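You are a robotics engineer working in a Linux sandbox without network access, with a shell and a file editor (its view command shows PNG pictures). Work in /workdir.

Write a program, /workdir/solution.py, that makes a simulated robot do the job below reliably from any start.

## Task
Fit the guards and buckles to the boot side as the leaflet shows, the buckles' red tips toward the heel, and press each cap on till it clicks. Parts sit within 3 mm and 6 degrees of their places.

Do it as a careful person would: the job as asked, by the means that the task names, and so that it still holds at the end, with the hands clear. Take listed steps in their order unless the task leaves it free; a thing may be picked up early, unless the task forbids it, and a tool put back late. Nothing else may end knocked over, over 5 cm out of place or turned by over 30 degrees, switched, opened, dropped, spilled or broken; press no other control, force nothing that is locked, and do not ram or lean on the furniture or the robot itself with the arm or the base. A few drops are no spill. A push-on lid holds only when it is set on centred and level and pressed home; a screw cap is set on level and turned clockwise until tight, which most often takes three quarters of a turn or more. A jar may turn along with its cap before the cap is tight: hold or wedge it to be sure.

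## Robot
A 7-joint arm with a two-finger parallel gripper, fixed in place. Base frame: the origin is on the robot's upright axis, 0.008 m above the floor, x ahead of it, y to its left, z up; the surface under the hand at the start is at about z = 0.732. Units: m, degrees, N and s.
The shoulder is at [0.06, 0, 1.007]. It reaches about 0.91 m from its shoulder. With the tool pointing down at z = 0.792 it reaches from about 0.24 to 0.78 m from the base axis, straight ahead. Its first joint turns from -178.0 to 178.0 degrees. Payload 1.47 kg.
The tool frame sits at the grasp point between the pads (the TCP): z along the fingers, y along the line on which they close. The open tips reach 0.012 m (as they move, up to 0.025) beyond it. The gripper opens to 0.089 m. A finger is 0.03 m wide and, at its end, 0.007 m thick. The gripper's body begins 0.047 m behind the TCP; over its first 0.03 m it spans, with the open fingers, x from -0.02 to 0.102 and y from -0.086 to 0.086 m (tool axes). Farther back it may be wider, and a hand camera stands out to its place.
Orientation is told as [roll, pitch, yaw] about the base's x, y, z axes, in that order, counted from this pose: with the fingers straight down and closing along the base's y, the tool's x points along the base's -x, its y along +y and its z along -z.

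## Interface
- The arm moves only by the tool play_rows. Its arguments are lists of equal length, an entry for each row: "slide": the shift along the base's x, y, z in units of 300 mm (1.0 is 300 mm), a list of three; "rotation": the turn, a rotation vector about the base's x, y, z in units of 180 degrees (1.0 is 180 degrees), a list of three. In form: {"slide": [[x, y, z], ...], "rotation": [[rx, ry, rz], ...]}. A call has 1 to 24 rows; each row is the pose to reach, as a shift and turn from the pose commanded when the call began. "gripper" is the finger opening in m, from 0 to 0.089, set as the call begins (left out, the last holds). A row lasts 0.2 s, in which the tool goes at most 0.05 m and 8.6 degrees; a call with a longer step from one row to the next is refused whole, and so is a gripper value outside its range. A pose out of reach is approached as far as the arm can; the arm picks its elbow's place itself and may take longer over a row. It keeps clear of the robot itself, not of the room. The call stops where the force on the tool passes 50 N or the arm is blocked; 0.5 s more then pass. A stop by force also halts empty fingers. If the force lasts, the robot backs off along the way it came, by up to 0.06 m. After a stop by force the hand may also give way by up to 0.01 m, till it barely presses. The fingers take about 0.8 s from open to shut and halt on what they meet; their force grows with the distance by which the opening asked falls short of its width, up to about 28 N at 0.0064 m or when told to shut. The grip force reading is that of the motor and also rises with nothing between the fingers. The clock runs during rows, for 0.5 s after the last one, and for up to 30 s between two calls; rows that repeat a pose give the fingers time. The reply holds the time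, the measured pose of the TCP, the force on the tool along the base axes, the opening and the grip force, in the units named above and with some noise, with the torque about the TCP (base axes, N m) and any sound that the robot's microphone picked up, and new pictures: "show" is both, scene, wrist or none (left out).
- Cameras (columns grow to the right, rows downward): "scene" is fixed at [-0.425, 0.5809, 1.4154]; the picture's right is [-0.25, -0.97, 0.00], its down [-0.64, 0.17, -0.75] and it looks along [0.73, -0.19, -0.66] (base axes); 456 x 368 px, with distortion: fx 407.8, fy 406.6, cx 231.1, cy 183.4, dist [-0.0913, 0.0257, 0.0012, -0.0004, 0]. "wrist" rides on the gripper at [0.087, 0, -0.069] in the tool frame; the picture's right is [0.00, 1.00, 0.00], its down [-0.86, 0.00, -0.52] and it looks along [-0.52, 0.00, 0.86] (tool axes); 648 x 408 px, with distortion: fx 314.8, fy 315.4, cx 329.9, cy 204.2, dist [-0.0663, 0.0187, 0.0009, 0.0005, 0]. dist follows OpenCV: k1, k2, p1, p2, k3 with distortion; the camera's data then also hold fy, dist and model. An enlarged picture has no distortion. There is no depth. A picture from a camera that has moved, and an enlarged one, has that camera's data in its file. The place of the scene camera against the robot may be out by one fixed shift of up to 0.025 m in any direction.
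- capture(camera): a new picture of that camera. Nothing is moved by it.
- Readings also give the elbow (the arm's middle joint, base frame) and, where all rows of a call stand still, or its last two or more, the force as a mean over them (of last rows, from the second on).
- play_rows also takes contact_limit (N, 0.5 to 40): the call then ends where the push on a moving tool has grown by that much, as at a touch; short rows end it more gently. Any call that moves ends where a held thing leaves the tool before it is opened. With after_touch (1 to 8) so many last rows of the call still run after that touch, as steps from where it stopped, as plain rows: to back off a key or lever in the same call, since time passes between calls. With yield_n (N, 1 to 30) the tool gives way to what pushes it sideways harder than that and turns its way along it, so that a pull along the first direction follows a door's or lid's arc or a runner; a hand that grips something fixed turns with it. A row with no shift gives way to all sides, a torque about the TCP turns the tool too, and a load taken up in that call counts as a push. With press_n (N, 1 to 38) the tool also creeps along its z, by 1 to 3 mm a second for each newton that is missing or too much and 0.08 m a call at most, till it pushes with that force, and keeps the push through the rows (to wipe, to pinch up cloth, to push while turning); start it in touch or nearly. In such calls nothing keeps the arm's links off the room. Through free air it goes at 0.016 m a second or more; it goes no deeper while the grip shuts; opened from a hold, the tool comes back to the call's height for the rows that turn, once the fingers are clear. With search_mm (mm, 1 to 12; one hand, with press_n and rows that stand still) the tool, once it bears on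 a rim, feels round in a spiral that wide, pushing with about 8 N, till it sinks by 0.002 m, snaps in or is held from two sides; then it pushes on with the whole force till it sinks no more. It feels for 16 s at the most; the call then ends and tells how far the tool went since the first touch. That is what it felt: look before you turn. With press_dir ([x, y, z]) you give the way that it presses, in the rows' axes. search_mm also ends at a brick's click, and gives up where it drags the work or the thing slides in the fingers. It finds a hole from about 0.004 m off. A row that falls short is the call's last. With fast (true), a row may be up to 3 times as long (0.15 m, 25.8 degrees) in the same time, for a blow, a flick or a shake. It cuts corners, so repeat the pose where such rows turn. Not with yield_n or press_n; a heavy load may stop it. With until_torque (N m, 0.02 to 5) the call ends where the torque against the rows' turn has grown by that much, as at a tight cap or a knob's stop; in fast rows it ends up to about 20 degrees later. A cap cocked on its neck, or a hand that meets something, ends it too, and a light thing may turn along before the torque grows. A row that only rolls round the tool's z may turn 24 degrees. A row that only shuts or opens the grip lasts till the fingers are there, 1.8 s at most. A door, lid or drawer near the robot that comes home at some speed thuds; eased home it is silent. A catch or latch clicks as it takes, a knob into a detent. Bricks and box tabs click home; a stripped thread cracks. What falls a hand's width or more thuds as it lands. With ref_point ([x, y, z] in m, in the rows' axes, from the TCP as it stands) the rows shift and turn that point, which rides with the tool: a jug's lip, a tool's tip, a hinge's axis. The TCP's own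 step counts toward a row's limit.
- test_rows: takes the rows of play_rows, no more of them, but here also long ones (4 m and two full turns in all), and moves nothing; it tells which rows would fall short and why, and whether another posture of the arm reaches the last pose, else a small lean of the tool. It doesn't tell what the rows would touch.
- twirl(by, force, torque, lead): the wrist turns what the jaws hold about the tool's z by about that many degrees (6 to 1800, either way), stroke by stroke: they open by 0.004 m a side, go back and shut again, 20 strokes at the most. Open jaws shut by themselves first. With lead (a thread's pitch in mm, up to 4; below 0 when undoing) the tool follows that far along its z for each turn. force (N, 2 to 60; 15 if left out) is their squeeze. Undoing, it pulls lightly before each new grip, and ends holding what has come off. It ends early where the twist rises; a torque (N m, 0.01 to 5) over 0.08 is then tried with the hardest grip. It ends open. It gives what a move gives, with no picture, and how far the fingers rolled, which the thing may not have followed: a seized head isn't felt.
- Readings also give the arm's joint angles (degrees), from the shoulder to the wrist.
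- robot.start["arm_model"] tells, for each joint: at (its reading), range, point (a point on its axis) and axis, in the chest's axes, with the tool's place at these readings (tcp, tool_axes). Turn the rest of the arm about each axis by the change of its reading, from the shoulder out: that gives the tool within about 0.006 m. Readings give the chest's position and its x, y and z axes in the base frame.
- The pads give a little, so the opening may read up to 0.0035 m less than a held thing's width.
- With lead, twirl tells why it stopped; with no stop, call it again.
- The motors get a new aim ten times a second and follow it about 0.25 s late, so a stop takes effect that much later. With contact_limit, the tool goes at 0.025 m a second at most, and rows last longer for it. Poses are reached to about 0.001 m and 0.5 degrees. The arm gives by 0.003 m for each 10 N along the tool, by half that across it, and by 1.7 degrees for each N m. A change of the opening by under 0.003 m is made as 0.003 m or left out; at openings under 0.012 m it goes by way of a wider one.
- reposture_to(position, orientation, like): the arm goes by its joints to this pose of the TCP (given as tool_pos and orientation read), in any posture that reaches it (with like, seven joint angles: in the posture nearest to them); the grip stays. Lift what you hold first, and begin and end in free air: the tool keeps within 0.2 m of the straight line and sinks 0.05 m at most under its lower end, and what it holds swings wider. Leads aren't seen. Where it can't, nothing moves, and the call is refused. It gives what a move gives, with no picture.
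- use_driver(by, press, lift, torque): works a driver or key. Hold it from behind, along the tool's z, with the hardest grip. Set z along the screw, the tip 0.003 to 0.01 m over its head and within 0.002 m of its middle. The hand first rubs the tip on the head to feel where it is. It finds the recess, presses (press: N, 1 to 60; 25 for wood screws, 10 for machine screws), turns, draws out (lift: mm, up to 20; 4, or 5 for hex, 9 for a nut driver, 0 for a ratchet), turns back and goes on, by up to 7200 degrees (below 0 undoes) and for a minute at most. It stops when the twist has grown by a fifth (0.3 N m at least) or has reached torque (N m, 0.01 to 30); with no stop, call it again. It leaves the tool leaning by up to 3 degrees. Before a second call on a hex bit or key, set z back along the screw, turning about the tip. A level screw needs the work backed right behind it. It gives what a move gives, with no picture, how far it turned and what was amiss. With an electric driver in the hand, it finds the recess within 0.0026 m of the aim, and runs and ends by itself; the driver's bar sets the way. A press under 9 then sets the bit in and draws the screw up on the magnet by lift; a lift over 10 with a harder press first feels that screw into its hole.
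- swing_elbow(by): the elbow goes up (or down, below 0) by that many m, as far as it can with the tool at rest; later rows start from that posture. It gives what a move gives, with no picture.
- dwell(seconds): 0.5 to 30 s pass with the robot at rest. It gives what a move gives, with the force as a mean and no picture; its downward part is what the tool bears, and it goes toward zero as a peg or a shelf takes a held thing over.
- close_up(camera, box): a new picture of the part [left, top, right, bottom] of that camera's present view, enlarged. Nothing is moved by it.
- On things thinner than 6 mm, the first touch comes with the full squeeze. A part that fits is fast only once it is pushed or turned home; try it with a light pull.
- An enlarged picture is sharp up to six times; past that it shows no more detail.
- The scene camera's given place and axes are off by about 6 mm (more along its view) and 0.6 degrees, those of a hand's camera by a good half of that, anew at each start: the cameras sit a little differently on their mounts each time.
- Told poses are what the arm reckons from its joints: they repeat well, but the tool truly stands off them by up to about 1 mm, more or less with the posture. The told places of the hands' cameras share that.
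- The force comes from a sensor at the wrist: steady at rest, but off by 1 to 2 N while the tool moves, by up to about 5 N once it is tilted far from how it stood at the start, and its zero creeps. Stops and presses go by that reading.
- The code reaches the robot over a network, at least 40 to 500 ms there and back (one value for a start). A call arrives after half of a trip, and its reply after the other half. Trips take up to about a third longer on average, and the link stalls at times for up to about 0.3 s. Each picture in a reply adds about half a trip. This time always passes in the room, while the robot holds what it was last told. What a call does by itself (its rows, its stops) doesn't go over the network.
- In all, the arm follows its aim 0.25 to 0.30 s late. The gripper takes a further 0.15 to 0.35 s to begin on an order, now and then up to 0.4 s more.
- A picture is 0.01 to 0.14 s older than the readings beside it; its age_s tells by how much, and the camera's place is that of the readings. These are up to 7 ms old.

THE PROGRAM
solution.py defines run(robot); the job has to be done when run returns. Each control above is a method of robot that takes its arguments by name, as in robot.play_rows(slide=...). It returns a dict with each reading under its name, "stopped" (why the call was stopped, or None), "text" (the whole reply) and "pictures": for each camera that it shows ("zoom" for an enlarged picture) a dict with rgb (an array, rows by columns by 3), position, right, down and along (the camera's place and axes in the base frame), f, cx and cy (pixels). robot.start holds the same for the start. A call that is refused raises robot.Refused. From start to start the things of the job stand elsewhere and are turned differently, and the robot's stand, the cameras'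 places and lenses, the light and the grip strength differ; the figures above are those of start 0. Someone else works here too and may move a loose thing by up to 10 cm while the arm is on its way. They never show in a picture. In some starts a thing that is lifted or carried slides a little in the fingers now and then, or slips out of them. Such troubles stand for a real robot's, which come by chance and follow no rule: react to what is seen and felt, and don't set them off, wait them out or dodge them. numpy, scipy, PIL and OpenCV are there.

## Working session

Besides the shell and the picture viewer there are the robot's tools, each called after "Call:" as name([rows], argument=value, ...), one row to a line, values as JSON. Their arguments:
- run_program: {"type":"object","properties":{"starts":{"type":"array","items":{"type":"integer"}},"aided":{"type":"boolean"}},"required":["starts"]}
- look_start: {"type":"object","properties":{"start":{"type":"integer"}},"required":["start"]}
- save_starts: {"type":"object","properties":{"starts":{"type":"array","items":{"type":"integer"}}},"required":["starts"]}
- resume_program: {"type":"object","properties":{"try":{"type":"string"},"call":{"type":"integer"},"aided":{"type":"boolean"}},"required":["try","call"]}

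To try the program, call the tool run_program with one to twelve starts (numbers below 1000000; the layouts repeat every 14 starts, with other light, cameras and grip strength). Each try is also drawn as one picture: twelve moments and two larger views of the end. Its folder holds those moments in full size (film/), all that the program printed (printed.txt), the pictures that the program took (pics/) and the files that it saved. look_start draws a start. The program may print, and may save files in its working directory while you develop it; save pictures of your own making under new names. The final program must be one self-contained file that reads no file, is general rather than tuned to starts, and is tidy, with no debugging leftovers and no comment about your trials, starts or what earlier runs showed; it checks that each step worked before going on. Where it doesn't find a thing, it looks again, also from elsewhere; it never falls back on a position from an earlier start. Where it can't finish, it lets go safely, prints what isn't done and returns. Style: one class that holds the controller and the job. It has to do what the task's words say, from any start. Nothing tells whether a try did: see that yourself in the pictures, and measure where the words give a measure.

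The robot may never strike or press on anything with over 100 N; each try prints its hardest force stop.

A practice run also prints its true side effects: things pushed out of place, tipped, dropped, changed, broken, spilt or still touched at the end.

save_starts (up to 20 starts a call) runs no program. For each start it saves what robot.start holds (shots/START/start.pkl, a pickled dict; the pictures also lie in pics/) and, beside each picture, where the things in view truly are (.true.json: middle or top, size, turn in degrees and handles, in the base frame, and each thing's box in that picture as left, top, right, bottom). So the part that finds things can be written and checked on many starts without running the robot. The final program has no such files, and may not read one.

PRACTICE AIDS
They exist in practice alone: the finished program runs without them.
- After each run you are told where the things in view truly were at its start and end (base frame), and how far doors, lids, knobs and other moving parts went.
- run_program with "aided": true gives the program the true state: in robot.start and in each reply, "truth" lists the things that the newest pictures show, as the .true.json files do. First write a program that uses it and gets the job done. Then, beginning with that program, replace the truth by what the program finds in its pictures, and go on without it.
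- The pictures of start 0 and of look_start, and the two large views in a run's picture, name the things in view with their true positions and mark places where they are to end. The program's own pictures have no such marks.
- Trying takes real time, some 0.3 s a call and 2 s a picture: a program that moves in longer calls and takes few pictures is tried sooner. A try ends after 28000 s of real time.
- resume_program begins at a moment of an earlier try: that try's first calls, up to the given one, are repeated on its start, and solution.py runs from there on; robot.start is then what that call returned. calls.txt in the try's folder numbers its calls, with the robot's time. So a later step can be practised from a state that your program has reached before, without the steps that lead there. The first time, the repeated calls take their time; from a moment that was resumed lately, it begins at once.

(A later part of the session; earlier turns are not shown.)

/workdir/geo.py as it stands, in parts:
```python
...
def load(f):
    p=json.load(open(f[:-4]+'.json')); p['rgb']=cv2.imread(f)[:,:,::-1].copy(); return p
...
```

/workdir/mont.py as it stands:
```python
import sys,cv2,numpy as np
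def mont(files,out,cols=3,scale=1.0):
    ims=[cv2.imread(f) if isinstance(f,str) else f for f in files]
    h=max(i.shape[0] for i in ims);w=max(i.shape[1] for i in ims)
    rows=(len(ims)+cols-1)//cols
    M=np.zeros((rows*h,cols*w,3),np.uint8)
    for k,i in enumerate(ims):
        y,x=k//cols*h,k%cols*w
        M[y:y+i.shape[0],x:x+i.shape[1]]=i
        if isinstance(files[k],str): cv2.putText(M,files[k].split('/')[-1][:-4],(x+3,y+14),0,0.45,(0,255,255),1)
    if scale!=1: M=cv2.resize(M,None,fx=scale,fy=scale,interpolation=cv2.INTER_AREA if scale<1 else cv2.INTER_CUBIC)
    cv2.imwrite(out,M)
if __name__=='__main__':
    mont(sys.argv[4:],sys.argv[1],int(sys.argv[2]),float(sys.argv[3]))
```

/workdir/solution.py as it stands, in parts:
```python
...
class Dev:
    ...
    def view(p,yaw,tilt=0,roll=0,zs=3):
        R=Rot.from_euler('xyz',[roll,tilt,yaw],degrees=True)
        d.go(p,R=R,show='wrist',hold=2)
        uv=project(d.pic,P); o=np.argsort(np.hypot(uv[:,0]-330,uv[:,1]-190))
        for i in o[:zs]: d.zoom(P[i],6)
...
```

View /workdir/tmp/m.png

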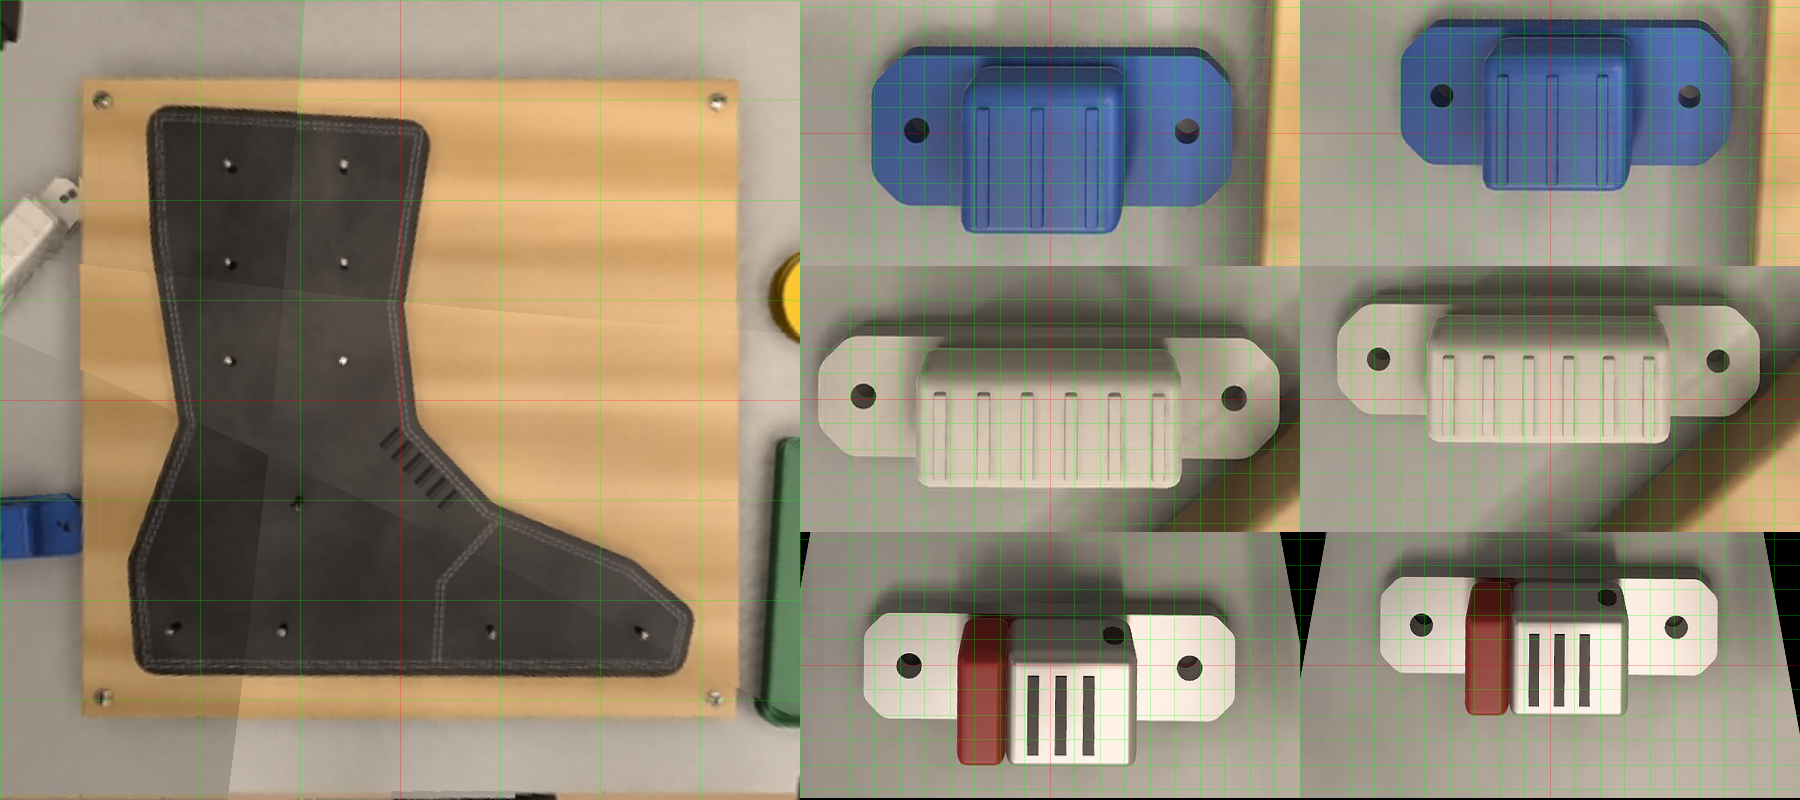

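```bash
cd /workdir; cat > p1_geom.py <<'E'
"""Fit the guards, buckles and caps to the boot side, in the leaflet's order.

Things are found by fitting edge models to the hand camera's pictures.
Poses are 4x4 matrices in metres; the shapes of things are given in millimetres.
"""
from itertools import product
from types import SimpleNamespace

import cv2
import numpy as np
from scipy.spatial.transform import Rotation

MM = 0.001
UP = np.array([0.0, 0.0, 1.0])
inv, norm = np.linalg.inv, np.linalg.norm


# ---------------------------------------------------------------- poses

def pose(place=(0, 0, 0), yaw=0.0, pitch=0.0, roll=0.0):
    matrix = np.eye(4)
    matrix[:3, :3] = Rotation.from_euler("xyz", [roll, pitch, yaw], degrees=True).as_matrix()
    matrix[:3, 3] = place
    return matrix


def nudge(change):
    """The pose for a shift (m) and a rotation vector (degrees), six numbers in all."""
    matrix = np.eye(4)
    matrix[:3, :3] = cv2.Rodrigues(np.radians(np.asarray(change[3:6], float)))[0]
    matrix[:3, 3] = change[:3]
    return matrix


def raised(frame, height):
    return pose(UP * height) @ frame


def apply(frame, points):
    return np.asarray(points, float) @ frame[:3, :3].T + frame[:3, 3]


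def unit(vectors):
    return vectors / (norm(vectors, axis=-1, keepdims=True) + 1e-12)


def wrap(angle):
    return (angle + 180) % 360 - 180


def heading(frame):
    return np.degrees(np.arctan2(frame[1, 0] - frame[0, 1], frame[0, 0] + frame[1, 1]))


def lean(frame):
    return np.degrees(np.arccos(np.clip(frame[2, 2], -1, 1)))


# ---------------------------------------------------------------- edge models
# An edge sample is a row: point, tangent, outward normal, rounding, side, shade.
# side: NEAR edges show only where they face the camera, FAR ones only where they don't.
# shade: +1 if the picture gets lighter along the normal, -1 if darker, 0 if either.

NEAR, FAR = 1, -1


def samples(points, tangents, rounding=0.0, side=0, shade=0):
    tangents = np.broadcast_to(unit(tangents), points.shape)
    extra = np.tile([rounding * MM, side, shade], (len(points), 1))
    return np.hstack([points * MM, tangents, np.cross(tangents, UP), extra])


def line(start, end, z, gap=1.5, trim=0.5, **style):
    start, end = np.array([*start, z], float), np.array([*end, z], float)
    length = norm(end - start)
    along = np.linspace(trim, length - trim, max(2, round((length - 2 * trim) / gap)))
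    return samples(start + np.outer(along / length, end - start), end - start, **style)


def outline(corners, z, **style):
    """The sides of a polygon whose corners run anticlockwise."""
    return np.vstack([line(a, b, z, **style) for a, b in zip(corners, np.roll(corners, -1, 0))])


def circle(radius, z, centre=(0, 0), count=48, **style):
    angles = (np.arange(count) + 0.5) * 2 * np.pi / count
    spokes = np.column_stack([np.cos(angles), np.sin(angles), np.zeros(count)])
    return samples([*centre, z] + radius * spokes, np.cross(UP, spokes), **style)


def rectangle(x0, x1, half_width):
    return [(x0, -half_width), (x1, -half_width), (x1, half_width), (x0, half_width)]


def flange(half_length, half_width, corner, hole):
    """A 3 mm plate with cut corners and a hole near each end."""
    corners = []
    for quarter, (sx, sy) in enumerate([(1, 1), (-1, 1), (-1, -1), (1, -1)]):
        for angle in np.radians(90 * quarter + np.array([0, 45, 90])):
            corners.append((sx * (half_length - corner) + corner * np.cos(angle),
                            sy * (half_width - corner) + corner * np.sin(angle)))
    holes = [circle(2.5, 3, (x, 0), count=24) for x in (-hole, hole)]
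    return np.vstack([outline(corners, 3), outline(corners, 0, gap=4, side=NEAR), *holes])


def block(x0, x1, half_width, top, rounding):
    """The skyline of a block with rounded edges."""
    core = rectangle(x0 + rounding, x1 - rounding, half_width - rounding)
    return outline(core, top - rounding, rounding=rounding, side=FAR)

E
cat > p3_vis.py <<'E'

# ---------------------------------------------------------------- vision

def make_view(picture, blinds=()):
    """A picture with its camera's data; blinds are (pose in the camera, box) that hide things."""
    left, _, right = np.linalg.svd(np.array([picture[k] for k in ("right", "down", "along")]).T)
    told = pose(picture["position"])
    told[:3, :3] = left @ right
    rgb = np.asarray(picture["rgb"], np.float32)
    return SimpleNamespace(
        rgb=cv2.GaussianBlur(rgb, (0, 0), 0.7), told=told, blinds=list(blinds),
        size=np.array(rgb.shape[1::-1]), dist=np.array(picture.get("dist", np.zeros(5)), float),
        focal=np.array([picture["f"], picture.get("fy", picture["f"])]),
        centre=np.array([picture["cx"], picture["cy"]]))


def project(view, points):
    """The pixels of points given in the camera's frame."""
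    depth = np.maximum(points[..., 2], 1e-4)
    x, y = (np.clip(points[..., k] / depth, -2, 2) for k in (0, 1))
    k1, k2, p1, p2, k3 = view.dist
    r2 = x * x + y * y
    gain = 1 + r2 * (k1 + r2 * (k2 + r2 * k3))
    bent = np.stack([x * gain + 2 * p1 * x * y + p2 * (r2 + 2 * x * x),
                     y * gain + 2 * p2 * x * y + p1 * (r2 + 2 * y * y)], -1)
    return bent * view.focal + view.centre


def colours(image, pixels):
    pixels = pixels.astype(np.float32)
    return cv2.remap(image, pixels[..., 0], pixels[..., 1], cv2.INTER_LINEAR,
                     borderMode=cv2.BORDER_REPLICATE)


def in_sight(view, points, blinds=()):
    """Which points (camera frame) lie in the picture with no box in front of them."""
    pixels = project(view, points)
    seen = ((pixels > 3) & (pixels < view.size - 4)).all(-1)
    for frame, box in [*view.blinds, *blinds]:
        eye = inv(frame)[:3, 3]
        rays = points @ frame[:3, :3] + 1e-12
        first, second = ((np.array(corner) * MM - eye) / rays for corner in box)
        enter, leave = np.minimum(first, second).max(-1), np.maximum(first, second).min(-1)
        seen &= (enter > leave) | (enter > 0.998) | (leave < 0)
    return seen


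def visible_edges(view, model, frame):
    """The edge samples that show when the model has this pose in the camera's frame."""
    edges = model.edges.copy()
    to_eye = unit(inv(frame)[:3, 3] - edges[:, :3])
    facing = (to_eye * edges[:, 6:9]).sum(1)
    across = unit(np.cross(edges[:, 3:6], to_eye))
    across *= np.sign((across * edges[:, 6:9]).sum(1, keepdims=True))
    edges[:, :3] += across * edges[:, 9:10]
    edges[:, 6:9] = across
    edges = edges[facing * edges[:, 10] >= 0]
    own = [(frame, box) for box in model.hides]
    return edges[in_sight(view, apply(frame, edges[:, :3]), own)]


def match_edges(view, model, frame, reach):
    """For each visible sample, the likeliest edge in the picture within reach (m) across it."""
    edges = visible_edges(view, model, frame)
    if not len(edges):
        return None
    points = apply(frame, edges[:, :3])
    pixels = project(view, points)
    tangents = unit(project(view, apply(frame, edges[:, :3] + 1e-5 * edges[:, 3:6])) - pixels)
    outward = project(view, apply(frame, edges[:, :3] + 1e-5 * edges[:, 6:9])) - pixels
    normals = tangents[:, ::-1] * [1, -1]
    normals *= np.sign((normals * outward).sum(1, keepdims=True))
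    span = max(2.0, reach * view.focal[0] / np.median(points[:, 2]))
    step = max(0.5, span / 12)
    offsets = np.arange(-round(span / step) - 2, round(span / step) + 3) * step
    image = cv2.GaussianBlur(view.rgb, (0, 0), 0.6 * step) if step > 1 else view.rgb
    probes = pixels[:, None] + offsets[:, None] * normals[:, None]
    profile = sum(colours(image, probes + k * tangents[:, None]) for k in (-1.5, 0, 1.5)) / 3
    slope = profile[:, 2:] - profile[:, :-2]
    shade = edges[:, 11:12]
    strength = np.where(shade == 0, norm(slope, axis=2), 1.7 * shade * slope.mean(2))
    before, here, after = strength[:, :-2], strength[:, 1:-1], strength[:, 2:]
    peaks = np.where((here >= before) & (here > after) & (here > 2.5), here, 0)
    best = (np.sqrt(peaks) * np.exp(-(offsets[2:-2] / span) ** 2)).argmax(1)
    before, here, after, peak = (a[np.arange(len(best)), best] for a in (before, here, after, peaks))
    fraction = 0.5 * (before - after) / np.minimum(before - 2 * here + after, -1e-6)
    shift = offsets[best + 2] + step * np.clip(fraction, -0.5, 0.5)
    return SimpleNamespace(view=view, points=edges[:, :3], normals=normals, span=span,
                           found=pixels + shift[:, None] * normals, weight=peak / (peak + 8))


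def fit(views, model, placed, spread, reaches):
    """Fit numbers, spread about zero, so that placed(numbers, view) lays the model on its edges.

    Returns the numbers and the share of the visible samples that lie on an edge.
    """
    def errors(scaled):
        return np.concatenate([
            ((project(m.view, apply(placed(scaled * spread, m.view), m.points)) - m.found)
             * m.normals).sum(1) / (0.2 * m.span) for m in matches])

    spread = np.asarray(spread, float)
    scaled, prior = np.zeros(len(spread)), np.eye(len(spread))
    for reach in reaches:
        matches = [match_edges(v, model, placed(scaled * spread, v), reach * MM) for v in views]
        matches = [m for m in matches if m]
        if sum(len(m.points) for m in matches) < 12:
            return scaled * spread, 0.0
        trust = np.concatenate([m.weight for m in matches])
        error = errors(scaled)
        slopes = np.column_stack([(errors(scaled + 1e-3 * d) - error) / 1e-3 for d in prior])
        for softness in (3, 2, 1, 1, 1):
            weighted = slopes.T * trust / (1 + (error / softness) ** 2)
            scaled = scaled - np.linalg.solve(weighted @ slopes + prior, weighted @ error + scaled)
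            error = errors(scaled)
    return scaled * spread, np.mean((np.abs(error) < 2) & (trust > 0))


def plan_view(view, frame, half, cell):
    """The picture as seen square on to the frame's xy plane, and where it shows that plane."""
    ticks = np.arange(-round(half / cell), round(half / cell) + 1) * cell
    grid = np.dstack([*np.meshgrid(ticks, ticks), np.zeros((len(ticks),) * 2)])
    points = apply(frame, grid)
    blur = 0.4 * cell * view.focal[0] / norm(frame[:3, 3])
    image = cv2.GaussianBlur(view.rgb, (0, 0), blur) if blur > 0.7 else view.rgb
    return colours(image, project(view, points)), in_sight(view, points), grid


def sweep(view, model, frame, span, yaws, cell):
    """Slide and turn the model in its own plane to where the picture's edges run like its own."""
    level = frame @ pose(UP * model.level * MM)
    extent = norm(model.edges[:, :2], axis=1).max() + 1.5 * np.ptp(model.edges[:, 2])
    image, seen, _ = plan_view(view, level, span + extent, cell)
    gx, gy = (cv2.Sobel(image, cv2.CV_32F, *order) / 8 for order in ((1, 0), (0, 1)))
    xx, yy, xy = (cv2.GaussianBlur((a * b).sum(2), (0, 0), 0.7)
                  for a, b in ((gx, gx), (gy, gy), (gx, gy)))
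    field = ((xx - yy + 2j * xy) / (xx + yy + 20) * seen).astype(np.complex64)
    middle, steps = len(field) // 2, round(span / cell)
    windows = np.lib.stride_tricks.sliding_window_view(field, (2 * steps + 1,) * 2)
    eye = inv(frame)[:3, 3]
    best_score, best = -1.0, frame
    for yaw in yaws:
        turn = pose(yaw=yaw)
        edges = visible_edges(view, model, frame @ turn)
        rays = apply(turn, edges[:, :3]) - eye
        spots = (eye + rays * (model.level * MM - eye[2]) / rays[:, 2:])[:, :2]
        cells = np.clip(np.rint(spots / cell).astype(int) + middle - steps, 0, len(windows) - 1)
        doubled = (apply(turn, edges[:, 3:6]) @ [1j, 1, 0]).astype(np.complex64) ** 2
        scores = np.tensordot(doubled, windows[cells[:, 1], cells[:, 0]], 1).real
        scores /= max(len(edges), 0.4 * len(model.edges))
        if scores.max() > best_score:
            row, column = np.unravel_index(scores.argmax(), scores.shape)
            shift = [(column - steps) * cell, (row - steps) * cell, 0]
            best_score, best = scores.max(), frame @ pose(shift, yaw)
    return best, best_score


def refine(view, model, frame, spread, reaches):
    """Settle a model's pose in the camera's frame; spread is in mm and degrees."""
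    spread = np.multiply(spread, [MM, MM, MM, 1, 1, 1])
    change, share = fit([view], model, lambda x, _: frame @ nudge(x), spread, reaches)
    return frame @ nudge(change), share

E
cat > shapefit.py <<'E'
exec(open('p1_geom.py').read()+open('p3_vis.py').read())
import geo,pickle,glob
from mont import mont
from scipy.optimize import least_squares
np.set_printoptions(precision=2,suppress=True,linewidth=200)
x,X,a=pickle.load(open('tmp/ba.pkl','rb')); MOUNT=nudge(np.r_[x[:3],np.degrees(x[3:6])])
def V(n,run='005'): return make_view(geo.load(glob.glob(f'runs/{run}_*/pics/{n:03d}_*.png')[0]))
def draw(v,model,F):
    im=v.rgb[:,:,::-1].astype(np.uint8).copy()
    for p in project(v,apply(F,visible_edges(v,model,F)[:,:3])): cv2.circle(im,tuple(int(round(a*16)) for a in p),12,(255,0,255),-1,cv2.LINE_AA,4)
    return im
def shapefit(name,make,p0,views,T,yaws=(0,),spr=(1,1,.3,.2,.2,1),psig=1.0,reaches=(1,.6,.4,.3,.25)):
    p0=np.array(p0,float); p=p0.copy(); Fs=[]
    for v in views:
        F=inv(v.told@MOUNT)@T
        if name!='boot': F,_=sweep(v,make(p),F,0.004,yaws,0.0004)
        Fs.append(F)
    F0=list(Fs); E=np.zeros((len(views),6)); spr=np.multiply(spr,[MM]*3+[1]*3)
    for reach in reaches:
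        m0=make(p); M=[match_edges(v,m0,F,reach*MM) for v,F in zip(views,Fs)]
        # derivative of sample points with the shape numbers
        D=[]
        for v,F,m in zip(views,Fs,M):
            d=[]
            for k in range(len(p)):
                for h in (1e-6,-1e-6):
                    q=p.copy(); q[k]+=h; e=visible_edges(v,make(q),F)[:,:3]
                    if e.shape==m.points.shape: break
                d.append((e-m.points)/h if e.shape==m.points.shape else 0*m.points)
            D.append(np.array(d))
        def res(z):
            dp=z[:len(p)]; E=z[len(p):].reshape(-1,6)
            r=np.concatenate([((project(m.view,apply(F@nudge(e*spr),m.points+np.tensordot(dp,d,1)))-m.found)*m.normals).sum(1)/(0.2*m.span) for m,F,e,d in zip(M,F0,E,D)])
            w=np.concatenate([m.weight for m in M])
            return np.r_[np.sign(r)*np.sqrt(np.log1p(r*r)*w),E.ravel(),(p+dp-p0)/psig]
        o=least_squares(res,np.r_[0*p,E.ravel()],max_nfev=15); p=p+o.x[:len(p)]; E=o.x[len(p):].reshape(-1,6)
        Fs=[F@nudge(e*spr) for F,e in zip(F0,E)]
    print(name,p)
    out=[]
    for v,F in zip(views,Fs):
        G,s=refine(v,make(p),F,(2,2,2,2,2,2),(.4,.25)); W=v.told@MOUNT@G
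        print('   ',W[:3,3]*1e3,Rotation.from_matrix(W[:3,:3]).as_euler('xyz',degrees=True),round(s,2)); out.append(draw(v,make(p),G))
    return out
NS=SimpleNamespace
if __name__=='__main__':
    ims=[]
    def guard(L,W,h):
        return lambda p:NS(edges=np.vstack([flange(L+p[5],W+p[6],p[0],h+p[7]),block(-p[1],p[1],p[2],p[3],p[4])]),hides=[((-p[1]+.5,-p[2]+.5,0),(p[1]-.5,p[2]-.5,p[3]-1.5))],level=3)
    ims+=shapefit('blue',guard(36,15,27),[10,15,14,13.5,2.5,0,0,0],[V(n) for n in (128,131,133,135,138)],pose((.365,.317,.743),-81))[:2]
    ims+=shapefit('white',guard(46,12,37),[9,25.5,11.5,13.5,2.5,0,0,0],[V(n) for n in (144,146,148,151,153)],pose((.513,.326,.743),-35))[:2]
    def buckle(p):
        sl=[outline(rectangle(p[8]+k*p[9]-p[10],p[8]+k*p[9]+p[10],p[11]),p[12],shade=1,trim=0.4) for k in (-1,0,1)]
        return NS(edges=np.vstack([flange(37,10.5,p[0],28),block(p[1],p[2],p[3],p[4],1.5),block(p[5],p[1],p[6],p[7],1.5),*sl]),hides=[((-16.5,-9.5,0),(16,9.5,13))],level=3)
    ims+=shapefit('buckle',buckle,[8,-8,16.5,10,15,-17.5,10,14,2.2,5.2,1,7.5,15],[V(n) for n in (159,161,164,166,168)]+[V(11,'004')],pose((.477,.45,.743),0))[:3]
    ims+=shapefit('yellow',lambda p:NS(edges=np.vstack([circle(p[0],p[1],count=90),circle(p[2],p[3],side=NEAR),circle(p[4],p[5],count=24,shade=1)]),hides=[],level=8),[25.4,8,26,0.6,2.5,7.4],[V(n) for n in (174,177,179,181,183)],pose((.53,-.097,.743)))[:1]
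    ims+=shapefit('grey',lambda p:NS(edges=np.vstack([circle(p[0],p[1],count=90),circle(p[0],0,side=NEAR),circle(p[2],p[3],count=24,shade=1)]),hides=[],level=7),[28,6.5,2.5,10],[V(n) for n in (189,192,194,196,198)]+[V(30,'004')],pose((.683,-.226,.743)))[:1]
    cap=lambda p:NS(edges=np.vstack([circle(p[0],p[1]),circle(p[2],0,side=NEAR),circle(p[3],p[4],side=NEAR,shade=-1)]),hides=[],level=8)
    ims+=shapefit('cap',cap,[6.5,8.3,6.5,6.5,4.8],[V(n) for n in (204,206,209,211,213)],pose((.383,-.16,.747)),reaches=(.6,.4,.3,.2,.15))[:2]
    ims+=shapefit('red',cap,[10,8.3,10,10,4.8],[V(22,'004')],pose((.427,-.201,.747)),reaches=(.6,.4,.3,.2,.15))
    mont(ims,'tmp/m.png',3)
    C=[(-82,-87),(191,-88),(197,-56),(166,-30),(96,-2),(58,39),(51,98),(66,189),(-76,197),(-74,130),(-60,37),(-86,-31)]
    posts=[(-34,165),(22,165),(-34,117),(22,117),(-34,69),(22,69),(-62,-64),(-8,-64),(95,-65),(169,-65)]
    def boot(p):
        c=p[:24].reshape(12,2)
        return NS(edges=np.vstack([outline(c,p[24],gap=4,trim=13,side=FAR,shade=1),outline(c,p[25],gap=4,trim=13,side=NEAR,shade=1),circle(2,22.3,count=12,shade=-1),*[circle(2,7.7,q,count=12,shade=-1) for q in posts]]),hides=[],level=0)
    o=shapefit('boot',boot,np.r_[np.ravel(C),0,-3],[V(n) for n in (2,7,12,16,24,28,33,37,42,50,58,62,1,10,47,49)],pose((*X[6,:2],.7609),-84.27),spr=(.1,.1,.1,.03,.03,.03),reaches=(3,2,1,.5,.5))
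    mont(o[:6],'tmp/m2.png',3)
E
python3 shapefit.py
```

```text
blue [ 7.53 14.81 13.94 13.1   2.5   0.1   0.08  0.05]
    [365.28 316.52 743.47] [ -0.15  -0.57 -81.51] 0.87
    [365.43 316.41 743.17] [  0.05  -0.12 -81.18] 0.91
    [365.35 316.67 743.14] [  0.28   0.02 -81.23] 0.94
    [365.37 316.7  742.84] [  0.01   0.11 -81.25] 0.87
    [365.6  316.9  742.79] [  0.61   0.12 -81.13] 0.92
white [ 7.6  24.99 10.97 13.32  2.51  0.15  0.09  0.1 ]
    [513.16 326.33 743.42] [ -0.26   0.05 -35.14] 0.89
    [513.12 326.13 743.12] [  0.28  -0.2  -35.24] 0.96
    [512.96 326.23 743.15] [  0.13   0.07 -35.36] 0.85
    [513.03 326.53 742.85] [ -0.07  -0.1  -35.3 ] 0.92
    [513.23 326.54 743.05] [ -0.05  -0.06 -35.24] 0.84
buckle [  6.27  -8.04  16.15  10.26  13.88 -16.91  10.38  14.18   2.     5.     1.09   7.11  14.77]
    [477.08 449.56 743.5 ] [-0.17 -0.3  -0.47] 0.85
    [476.91 449.76 743.5 ] [-0.25 -0.14 -0.41] 0.84
    [477.16 449.74 743.42] [-0.31 -0.04 -0.42] 0.87
    [477.22 449.91 743.49] [-0.15 -0.04 -0.44] 0.83
    [477.18 449.73 743.67] [ 0.21 -0.17 -0.46] 0.78
    [476.85 449.8  743.3 ] [-0.32 -0.19 -0.33] 0.83
yellow [25.81  7.81 25.82  0.83  2.53  7.62]
    [529.37 -97.03 743.36] [-0.07 -0.19  0.  ] 0.98
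    [529.9  -97.9  742.35] [0.6  0.01 0.02] 0.56
    [530.65 -97.15 743.2 ] [ 0.1  -0.05 -0.  ] 1.0
    [530.15 -97.74 742.97] [ 0.06  0.   -0.  ] 0.99
    [529.68 -97.58 743.23] [ 0.04 -0.18  0.  ] 0.98
grey [27.95  6.54  2.54 10.07]
    [ 683.49 -225.67  743.35] [-0.04 -0.17 -0.  ] 0.93
    [ 683.42 -225.44  742.9 ] [-0.04 -0.13 -0.  ] 0.98
    [ 683.54 -225.5   742.71] [-0.03 -0.16 -0.  ] 0.96
    [ 683.49 -225.56  742.92] [ 0.03 -0.15 -0.  ] 0.95
    [ 683.44 -225.66  743.07] [ 0.03 -0.15  0.  ] 0.92
    [ 683.64 -225.56  743.06] [-0.07 -0.14  0.  ] 0.98
cap [6.49 8.16 6.39 6.52 4.92]
    [ 383.07 -159.79  747.42] [ 0.16 -0.22  0.  ] 0.97
    [ 383.46 -159.82  746.65] [ 0.03 -0.04 -0.  ] 0.96
    [ 383.8  -160.27  746.81] [-0.15 -0.3  -0.  ] 0.96
    [ 383.37 -160.55  747.04] [-0.19  0.04  0.  ] 0.99
    [ 383.03 -160.35  747.14] [ 0.09 -0.04  0.  ] 0.98
red [9.98 8.2  9.83 9.99 4.92]
    [ 427.78 -201.24  746.99] [-0.15 -0.11  0.  ] 0.89
boot [-83.03 -88.79 192.17 -89.11 198.94 -56.86 166.7  -29.93  96.89  -1.99  58.91  38.05  52.09  98.07  67.   190.22 -77.95 198.34 -75.11 128.85 -61.01  37.92 -86.96 -31.9   -0.8   -2.7 ]
    [398.73 164.95 761.14] [  0.11  -0.03 -84.24] 0.89
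    [399.11 164.94 760.96] [ -0.02   0.05 -84.27] 0.87
    [398.9  164.87 760.93] [  0.06   0.06 -84.29] 0.9
    [398.99 164.91 760.97] [  0.05  -0.04 -84.27] 0.74
    [399.25 164.92 761.02] [  0.02  -0.05 -84.3 ] 0.75
    [399.04 164.84 760.93] [  0.02   0.01 -84.29] 0.82
    [399.08 164.96 760.85] [  0.04   0.03 -84.31] 0.85
    [399.56 164.96 760.62] [  0.02  -0.05 -84.24] 0.75
    [399.61 164.93 760.78] [  0.07   0.02 -84.27] 0.91
    [399.66 164.59 760.72] [  0.03   0.   -84.26] 0.86
    [399.29 164.6  760.89] [  0.09   0.01 -84.27] 0.93
    [399.31 164.28 760.87] [  0.11  -0.01 -84.27] 0.79
    [398.88 164.37 760.98] [ -0.14   0.17 -84.21] 0.91
    [399.09 164.99 760.47] [  0.04   0.01 -84.29] 0.9
    [399.74 164.92 760.5 ] [  0.14   0.03 -84.26] 0.93
    [399.85 164.32 760.29] [  0.01  -0.07 -84.21] 0.95
```

View /workdir/tmp/m.png

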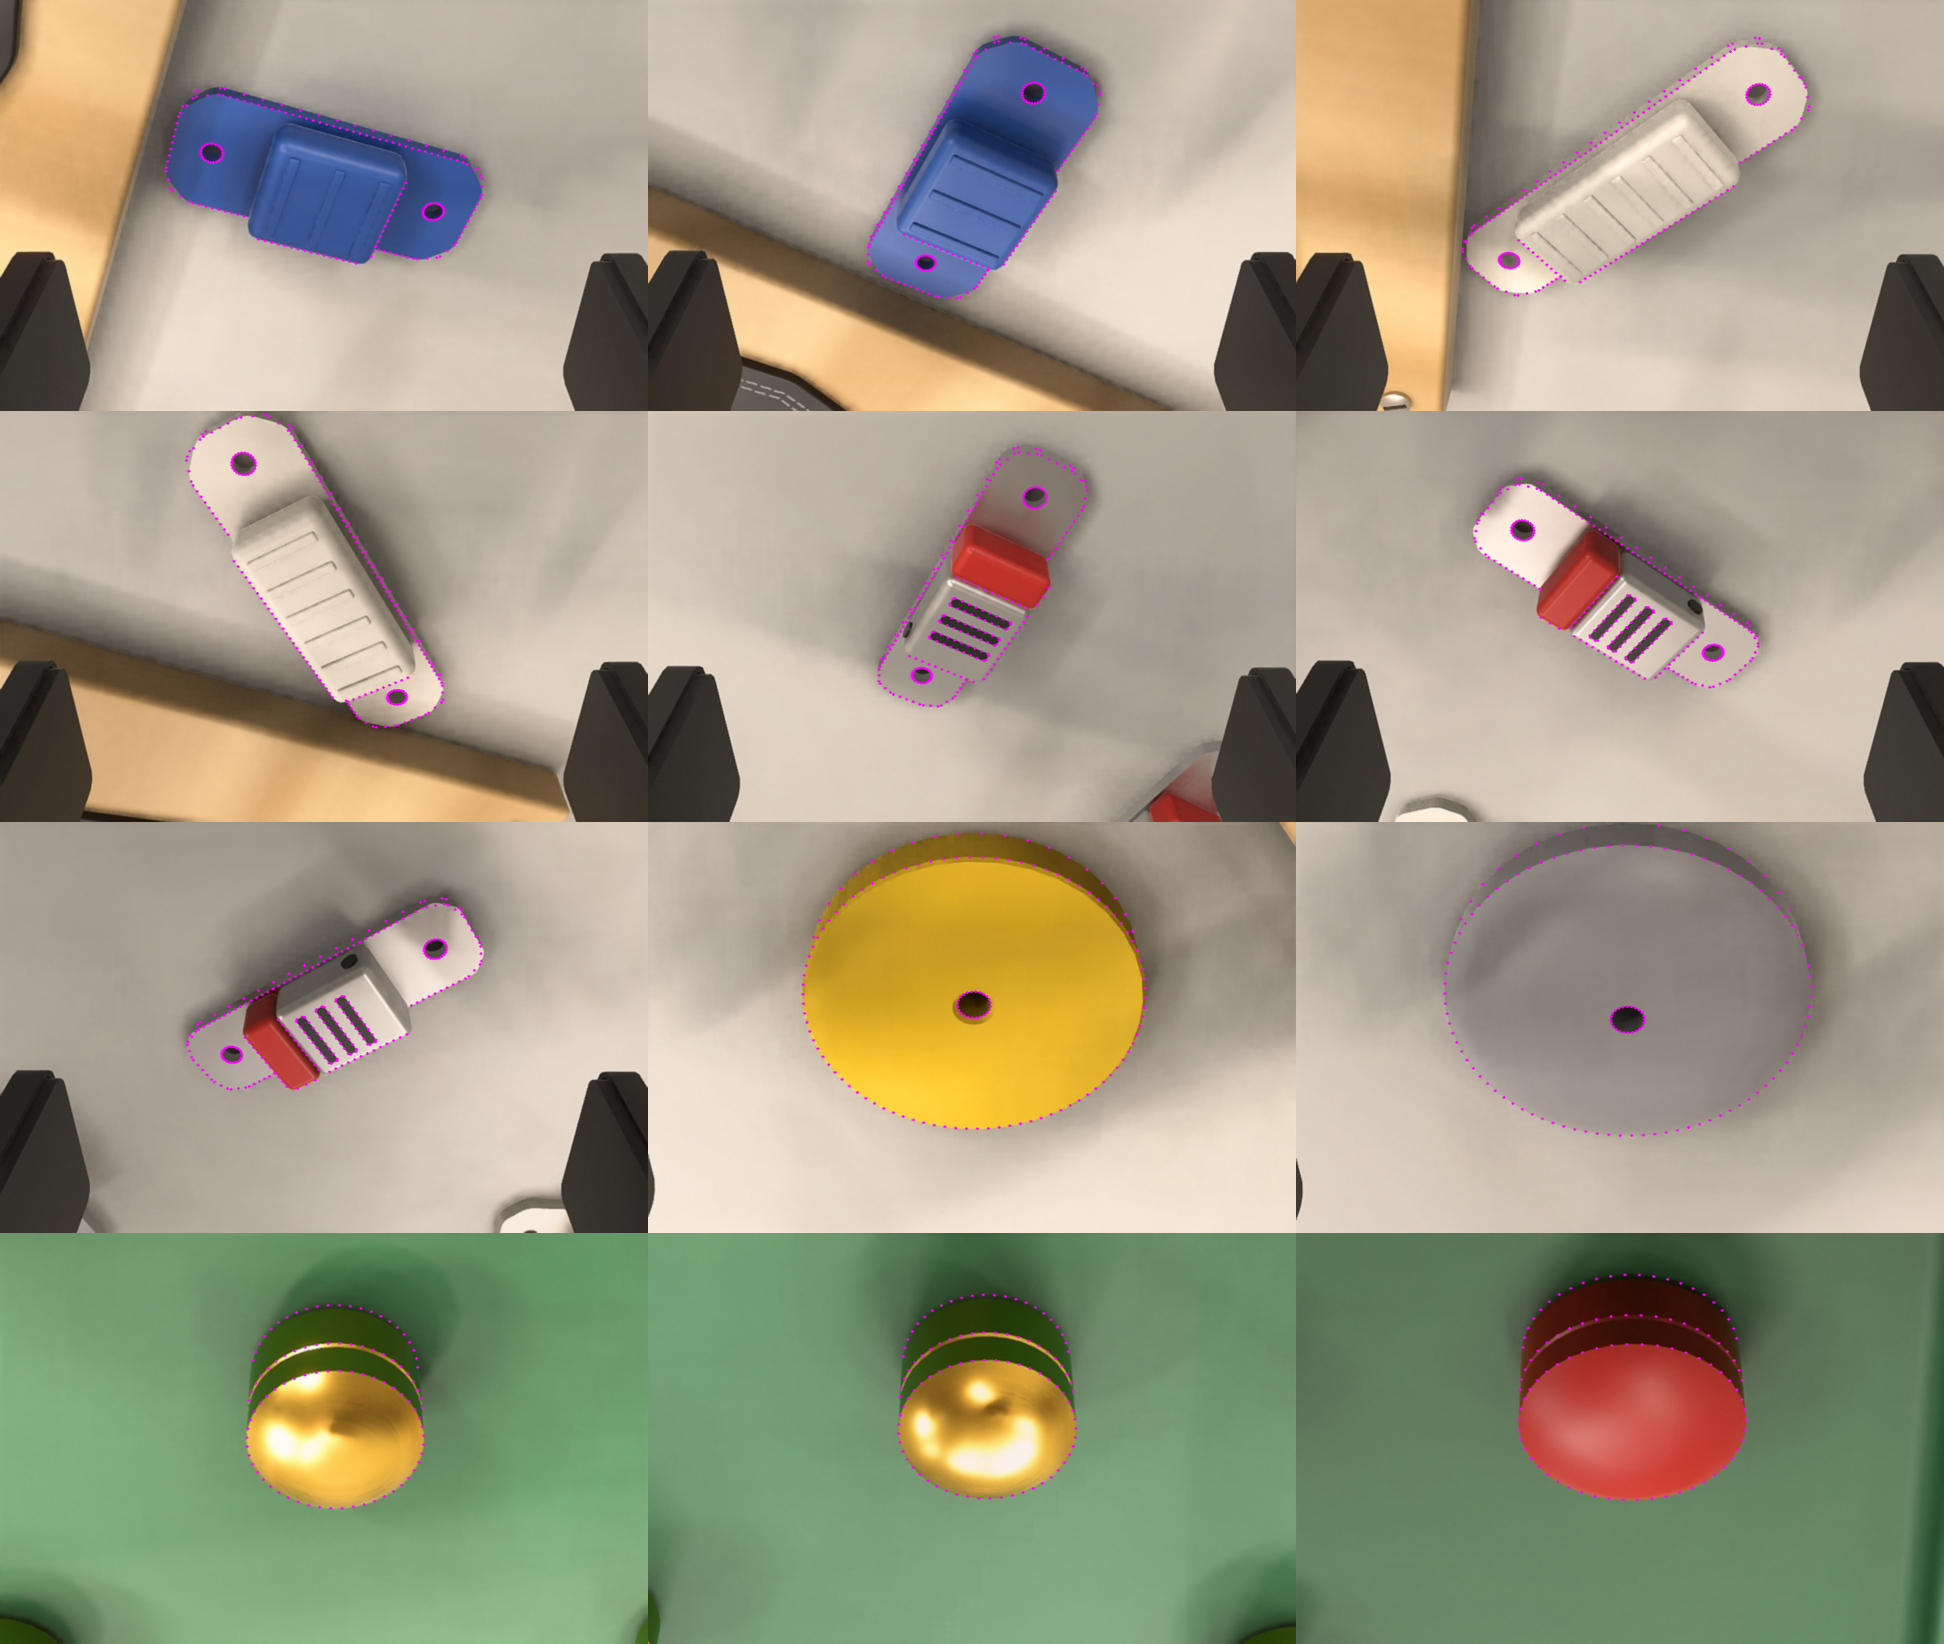

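```bash
cd /workdir; cat > t1.py <<'E'
from shapefit import *
o=[]
for v,T in ((V(135),pose((.36537,.3167,.74284),-81.25)),(V(148),pose((.51296,.32623,.74315),-35.3)),(V(11,'004'),pose((.47685,.4498,.7433),-.33))):
    row=[]
    for z in (3,13.8):
        im,_,_=plan_view(v,inv(v.told@MOUNT)@T@pose((0,0,z*MM)),0.048,0.0001)
        im=im[300:661,:,::-1].astype(np.uint8).copy(); b=im.copy()
        for k in range(-9,10):
            cv2.line(b,(480+50*k,0),(480+50*k,400),(0,255,0) if k else (0,0,255)); cv2.line(b,(0,180+50*k),(1000,180+50*k),(0,255,0) if k else (0,0,255))
        row.append(cv2.addWeighted(im,.8,b,.2,0))
    o.append(np.hstack(row))
cv2.imwrite('tmp/m.png',np.vstack(o))
# leaflet corners from the zoomed scene picture of start 10
p=geo.load('runs/003_start10/pics/001_zoom.png')
uv=np.array([(6,289),(319,438),(479,104),(118,42)])/1.2
def res(x):
    w,h,l=x[3:6]; C=np.array([(-w/2,0,0),(w/2,0,0),(w/2,h*np.sin(l),h*np.cos(l)),(-w/2,h*np.sin(l),h*np.cos(l))])
    return (geo.project(p,apply(pose((x[0],x[1],.745),x[2]),C))-uv).ravel()
r=least_squares(res,[.68,.07,-80,.42,.3,.5]); print(r.x*[1e3,1e3,1,1e3,1e3,57.3],r.fun)
E
python3 t1.py
```

```text
[701.01  72.58 -81.97 419.37 298.55  29.32] [-0.05 -0.01  0.04  0.01 -0.05  0.04  0.05 -0.06]
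```

View /workdir/tmp/m.png

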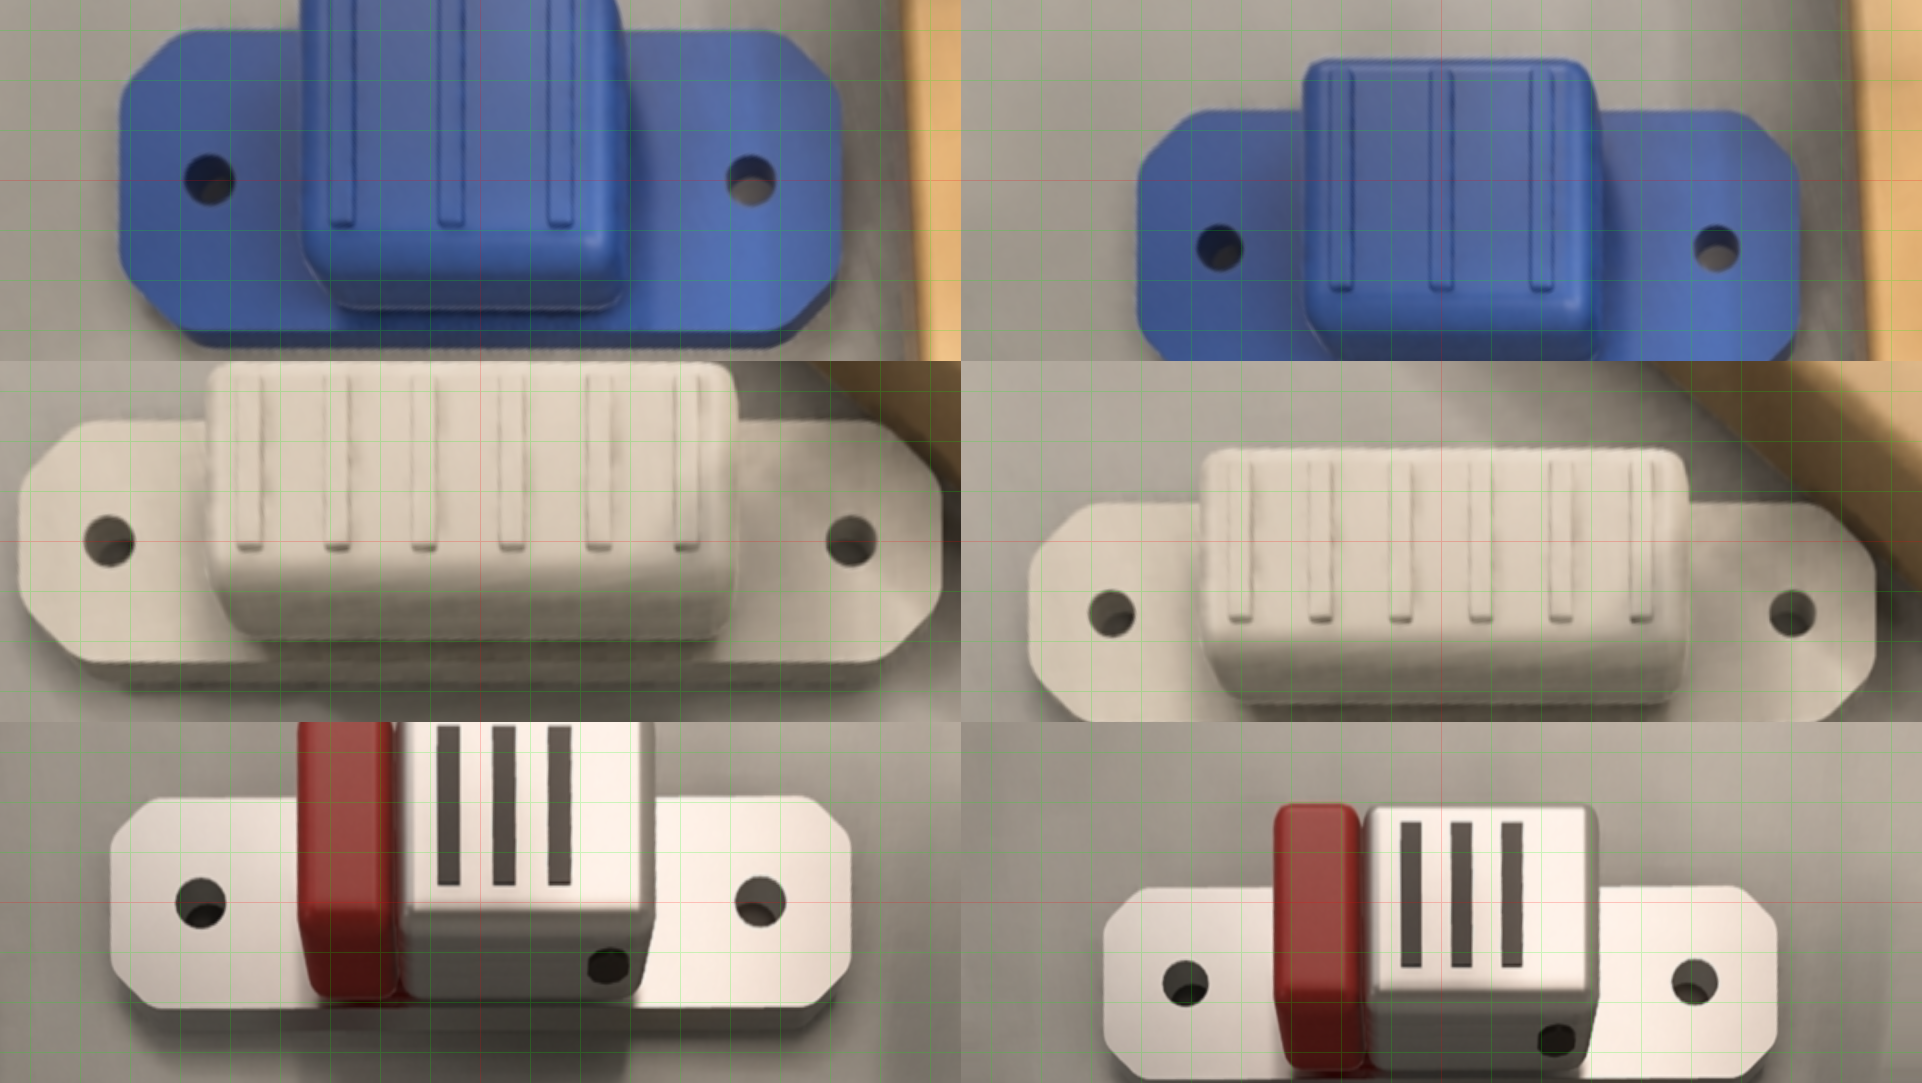

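```bash
cd /workdir; python3 - <<'E'
s=open('p1_geom.py').read()
a=s.index('def flange'); b=s.index('def block')
s=s[:a]+'''def flange(x, y, cut, hole):
    """A 3 mm plate, reaching x and y each way, with cut corners and a hole near each end."""
    half = [(x - cut, -y), (x, cut - y), (x, y - cut), (x - cut, y)]
    corners = np.vstack([half, np.negative(half)])
    return np.vstack([outline(corners, 3, trim=1.3), outline(corners, 0, gap=4, trim=1.3, side=NEAR),
                      *(circle(2.55, 3, (end, 0), count=24) for end in (-hole, hole))])


'''+s[b:]
open('p1_geom.py','w').write(s)
s=open('shapefit.py').read()
s=s.replace('[10,15,14,13.5','[7,15,14,13.5').replace('[9,25.5,11.5','[7,25,11').replace('[8,-8,16.5','[4.5,-8,16.5')
s=s[:s.index("    ims+=shapefit('yellow'")]
open('t2.py','w').write(s)
E
python3 t2.py | grep -v "^  "
cat p1_geom.py p3_vis.py - > solution.py <<'E'
np.set_printoptions(precision=2,suppress=True,linewidth=200)
def ext(w): return np.sqrt(0.055**2-(w/2-0.0089)**2)-0.0299
class D:
    def __init__(s,r): s.r=r; s.last=r.start
    def hand(s): return pose(s.last['tool_pos'],*s.last['orientation'][::-1])
    def log(s,tag):
        L=s.last; print(tag,'t',L['time_s'],np.array(L['tool_pos'])*1e3,L['orientation'],'F',L.get('mean force',L['force']),'M',L['moment'],'w',L['width'],L['finger_force'],[l for l in L['text'].split('chest axes')[-1].split('\n')[1:]],[ (k,L[k]) for k in L if 'sound' in k])
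    def go(s,T,step=0.04,hold=0,tag=None,**k):
        H=s.hand(); d=T[:3,3]-H[:3,3]; w=Rotation.from_matrix(T[:3,:3]@H[:3,:3].T).as_rotvec(degrees=True)
        s.rel(d,w,step,hold,tag,**k)
        if tag: print('    err',(s.hand()[:3,3]-T[:3,3])*1e3)
    def rel(s,d,w=(0,0,0),step=0.04,hold=0,tag=None,**k):
        d=np.array(d,float); w=np.array(w,float)
        n=int(max(1,np.ceil(norm(d)/step),np.ceil(norm(w)/8.3)))
        f=np.r_[np.arange(1,n+1)/n,np.ones(hold)]
        s.last=s.r.play_rows(slide=(f[:,None]*d/0.3).tolist(),rotation=(f[:,None]*w/180).tolist(),**k)
        if tag: s.log(tag)
    def zoom(s,u,v,k): s.r.close_up(camera='wrist',box=[int(u-324/k),int(v-204/k),int(u+324/k),int(v+204/k)])
def run(robot):
    d=D(robot); B=pose((.3991,.1649,.7609),-84.27)
    d.go(pose((.40,.25,.85),-84),tag='a')
    for k in range(2): d.rel((0,0,0),tag='still')
    for v in [(.2,0,0),(.2,0,0),(-.2,0,0),(-.2,0,0),(0,.3,0),(0,.3,0),(0,-.3,0),(0,-.3,0),(0,0,-3),(0,0,-3),(0,0,-10),(0,0,3),(0,0,10),(0,0,-13)]: d.rel(np.array(v)*MM,tag=str(v))
    G=pose((.3654,.3166,.743),-81.25)
    d.go(raised(G,0.06),gripper=0.042); d.go(raised(G,0.002+ext(.03)),step=0.01,tag='down')
    d.rel((0,0,0),gripper=0.02,tag='grip'); d.zoom(330,225,3)
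    d.go(raised(G,0.075),step=0.02,tag='up')
    S=B@pose((-.035,-.064,0))
    d.go(raised(S,0.002+ext(.03)+0.022),tag='hover',show='wrist'); d.zoom(330,215,3)
    d.go(raised(S,0.002+ext(.03)+0.011),tag='hover2',show='wrist'); d.zoom(330,215,3)
    d.go(raised(S,ext(.03)),tag='in',step=0.001,contact_limit=5)
    d.rel((0,0,0),gripper=0.038,tag='open')
    d.go(raised(S,0.07),show='wrist')
    for cap,post,yaw,off in (((.3833,-.1601),-.062,0,0),((.3818,-.1172),-.008,180,0.001)):
        C=pose((*cap,.747),-84.27)@pose((-0.008,0,0))
        d.go(raised(C,0.085),gripper=0.026); d.go(raised(C,0.045),tag='c'); d.go(raised(C,0.0015+ext(.013)),step=0.01,tag='down')
        d.rel((0,0,0),gripper=0.0,tag='grip'); d.zoom(330,250,6)
        d.go(raised(C,0.085),step=0.02,tag='up'); d.zoom(330,250,6)
        if yaw: d.go(raised(C,0.085)@pose(yaw=-90))
        S=B@pose((post,-.064,0.003),yaw)@pose((-0.008+off,0,0))
        h=0.0015+ext(.013)
        d.go(raised(S,h+0.04)); d.go(raised(S,h+0.015),tag='hover',show='wrist'); d.zoom(330,235,5)
        d.go(raised(S,h+0.008),tag='hover2'); d.zoom(330,235,5)
        d.go(raised(S,h-0.004),tag='in',step=0.001,contact_limit=4); d.zoom(330,235,5)
        for k in range(7): d.rel((0,0,-0.0017),step=0.001,hold=2,tag='press')
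        d.zoom(330,235,5)
        d.rel((0,0,0.0003*d.last['force'][2]),hold=2,tag='relax')
        d.rel((0,0,0.002),hold=2,tag='pull')
        d.rel((0,0,0),gripper=0.022,tag='open')
        d.go(raised(S,0.07),show='wrist'); d.zoom(330,200,4)
E
```

```text
blue [ 6.08 15.2  13.96 13.67  3.22  0.17  0.09  0.11]
white [ 6.13 25.03 10.98 13.32  2.47  0.23  0.12  0.17]
buckle [  3.98  -8.02  16.03  10.21  13.93 -16.91  10.39  14.17   2.     5.     1.09   7.12  14.76]
```

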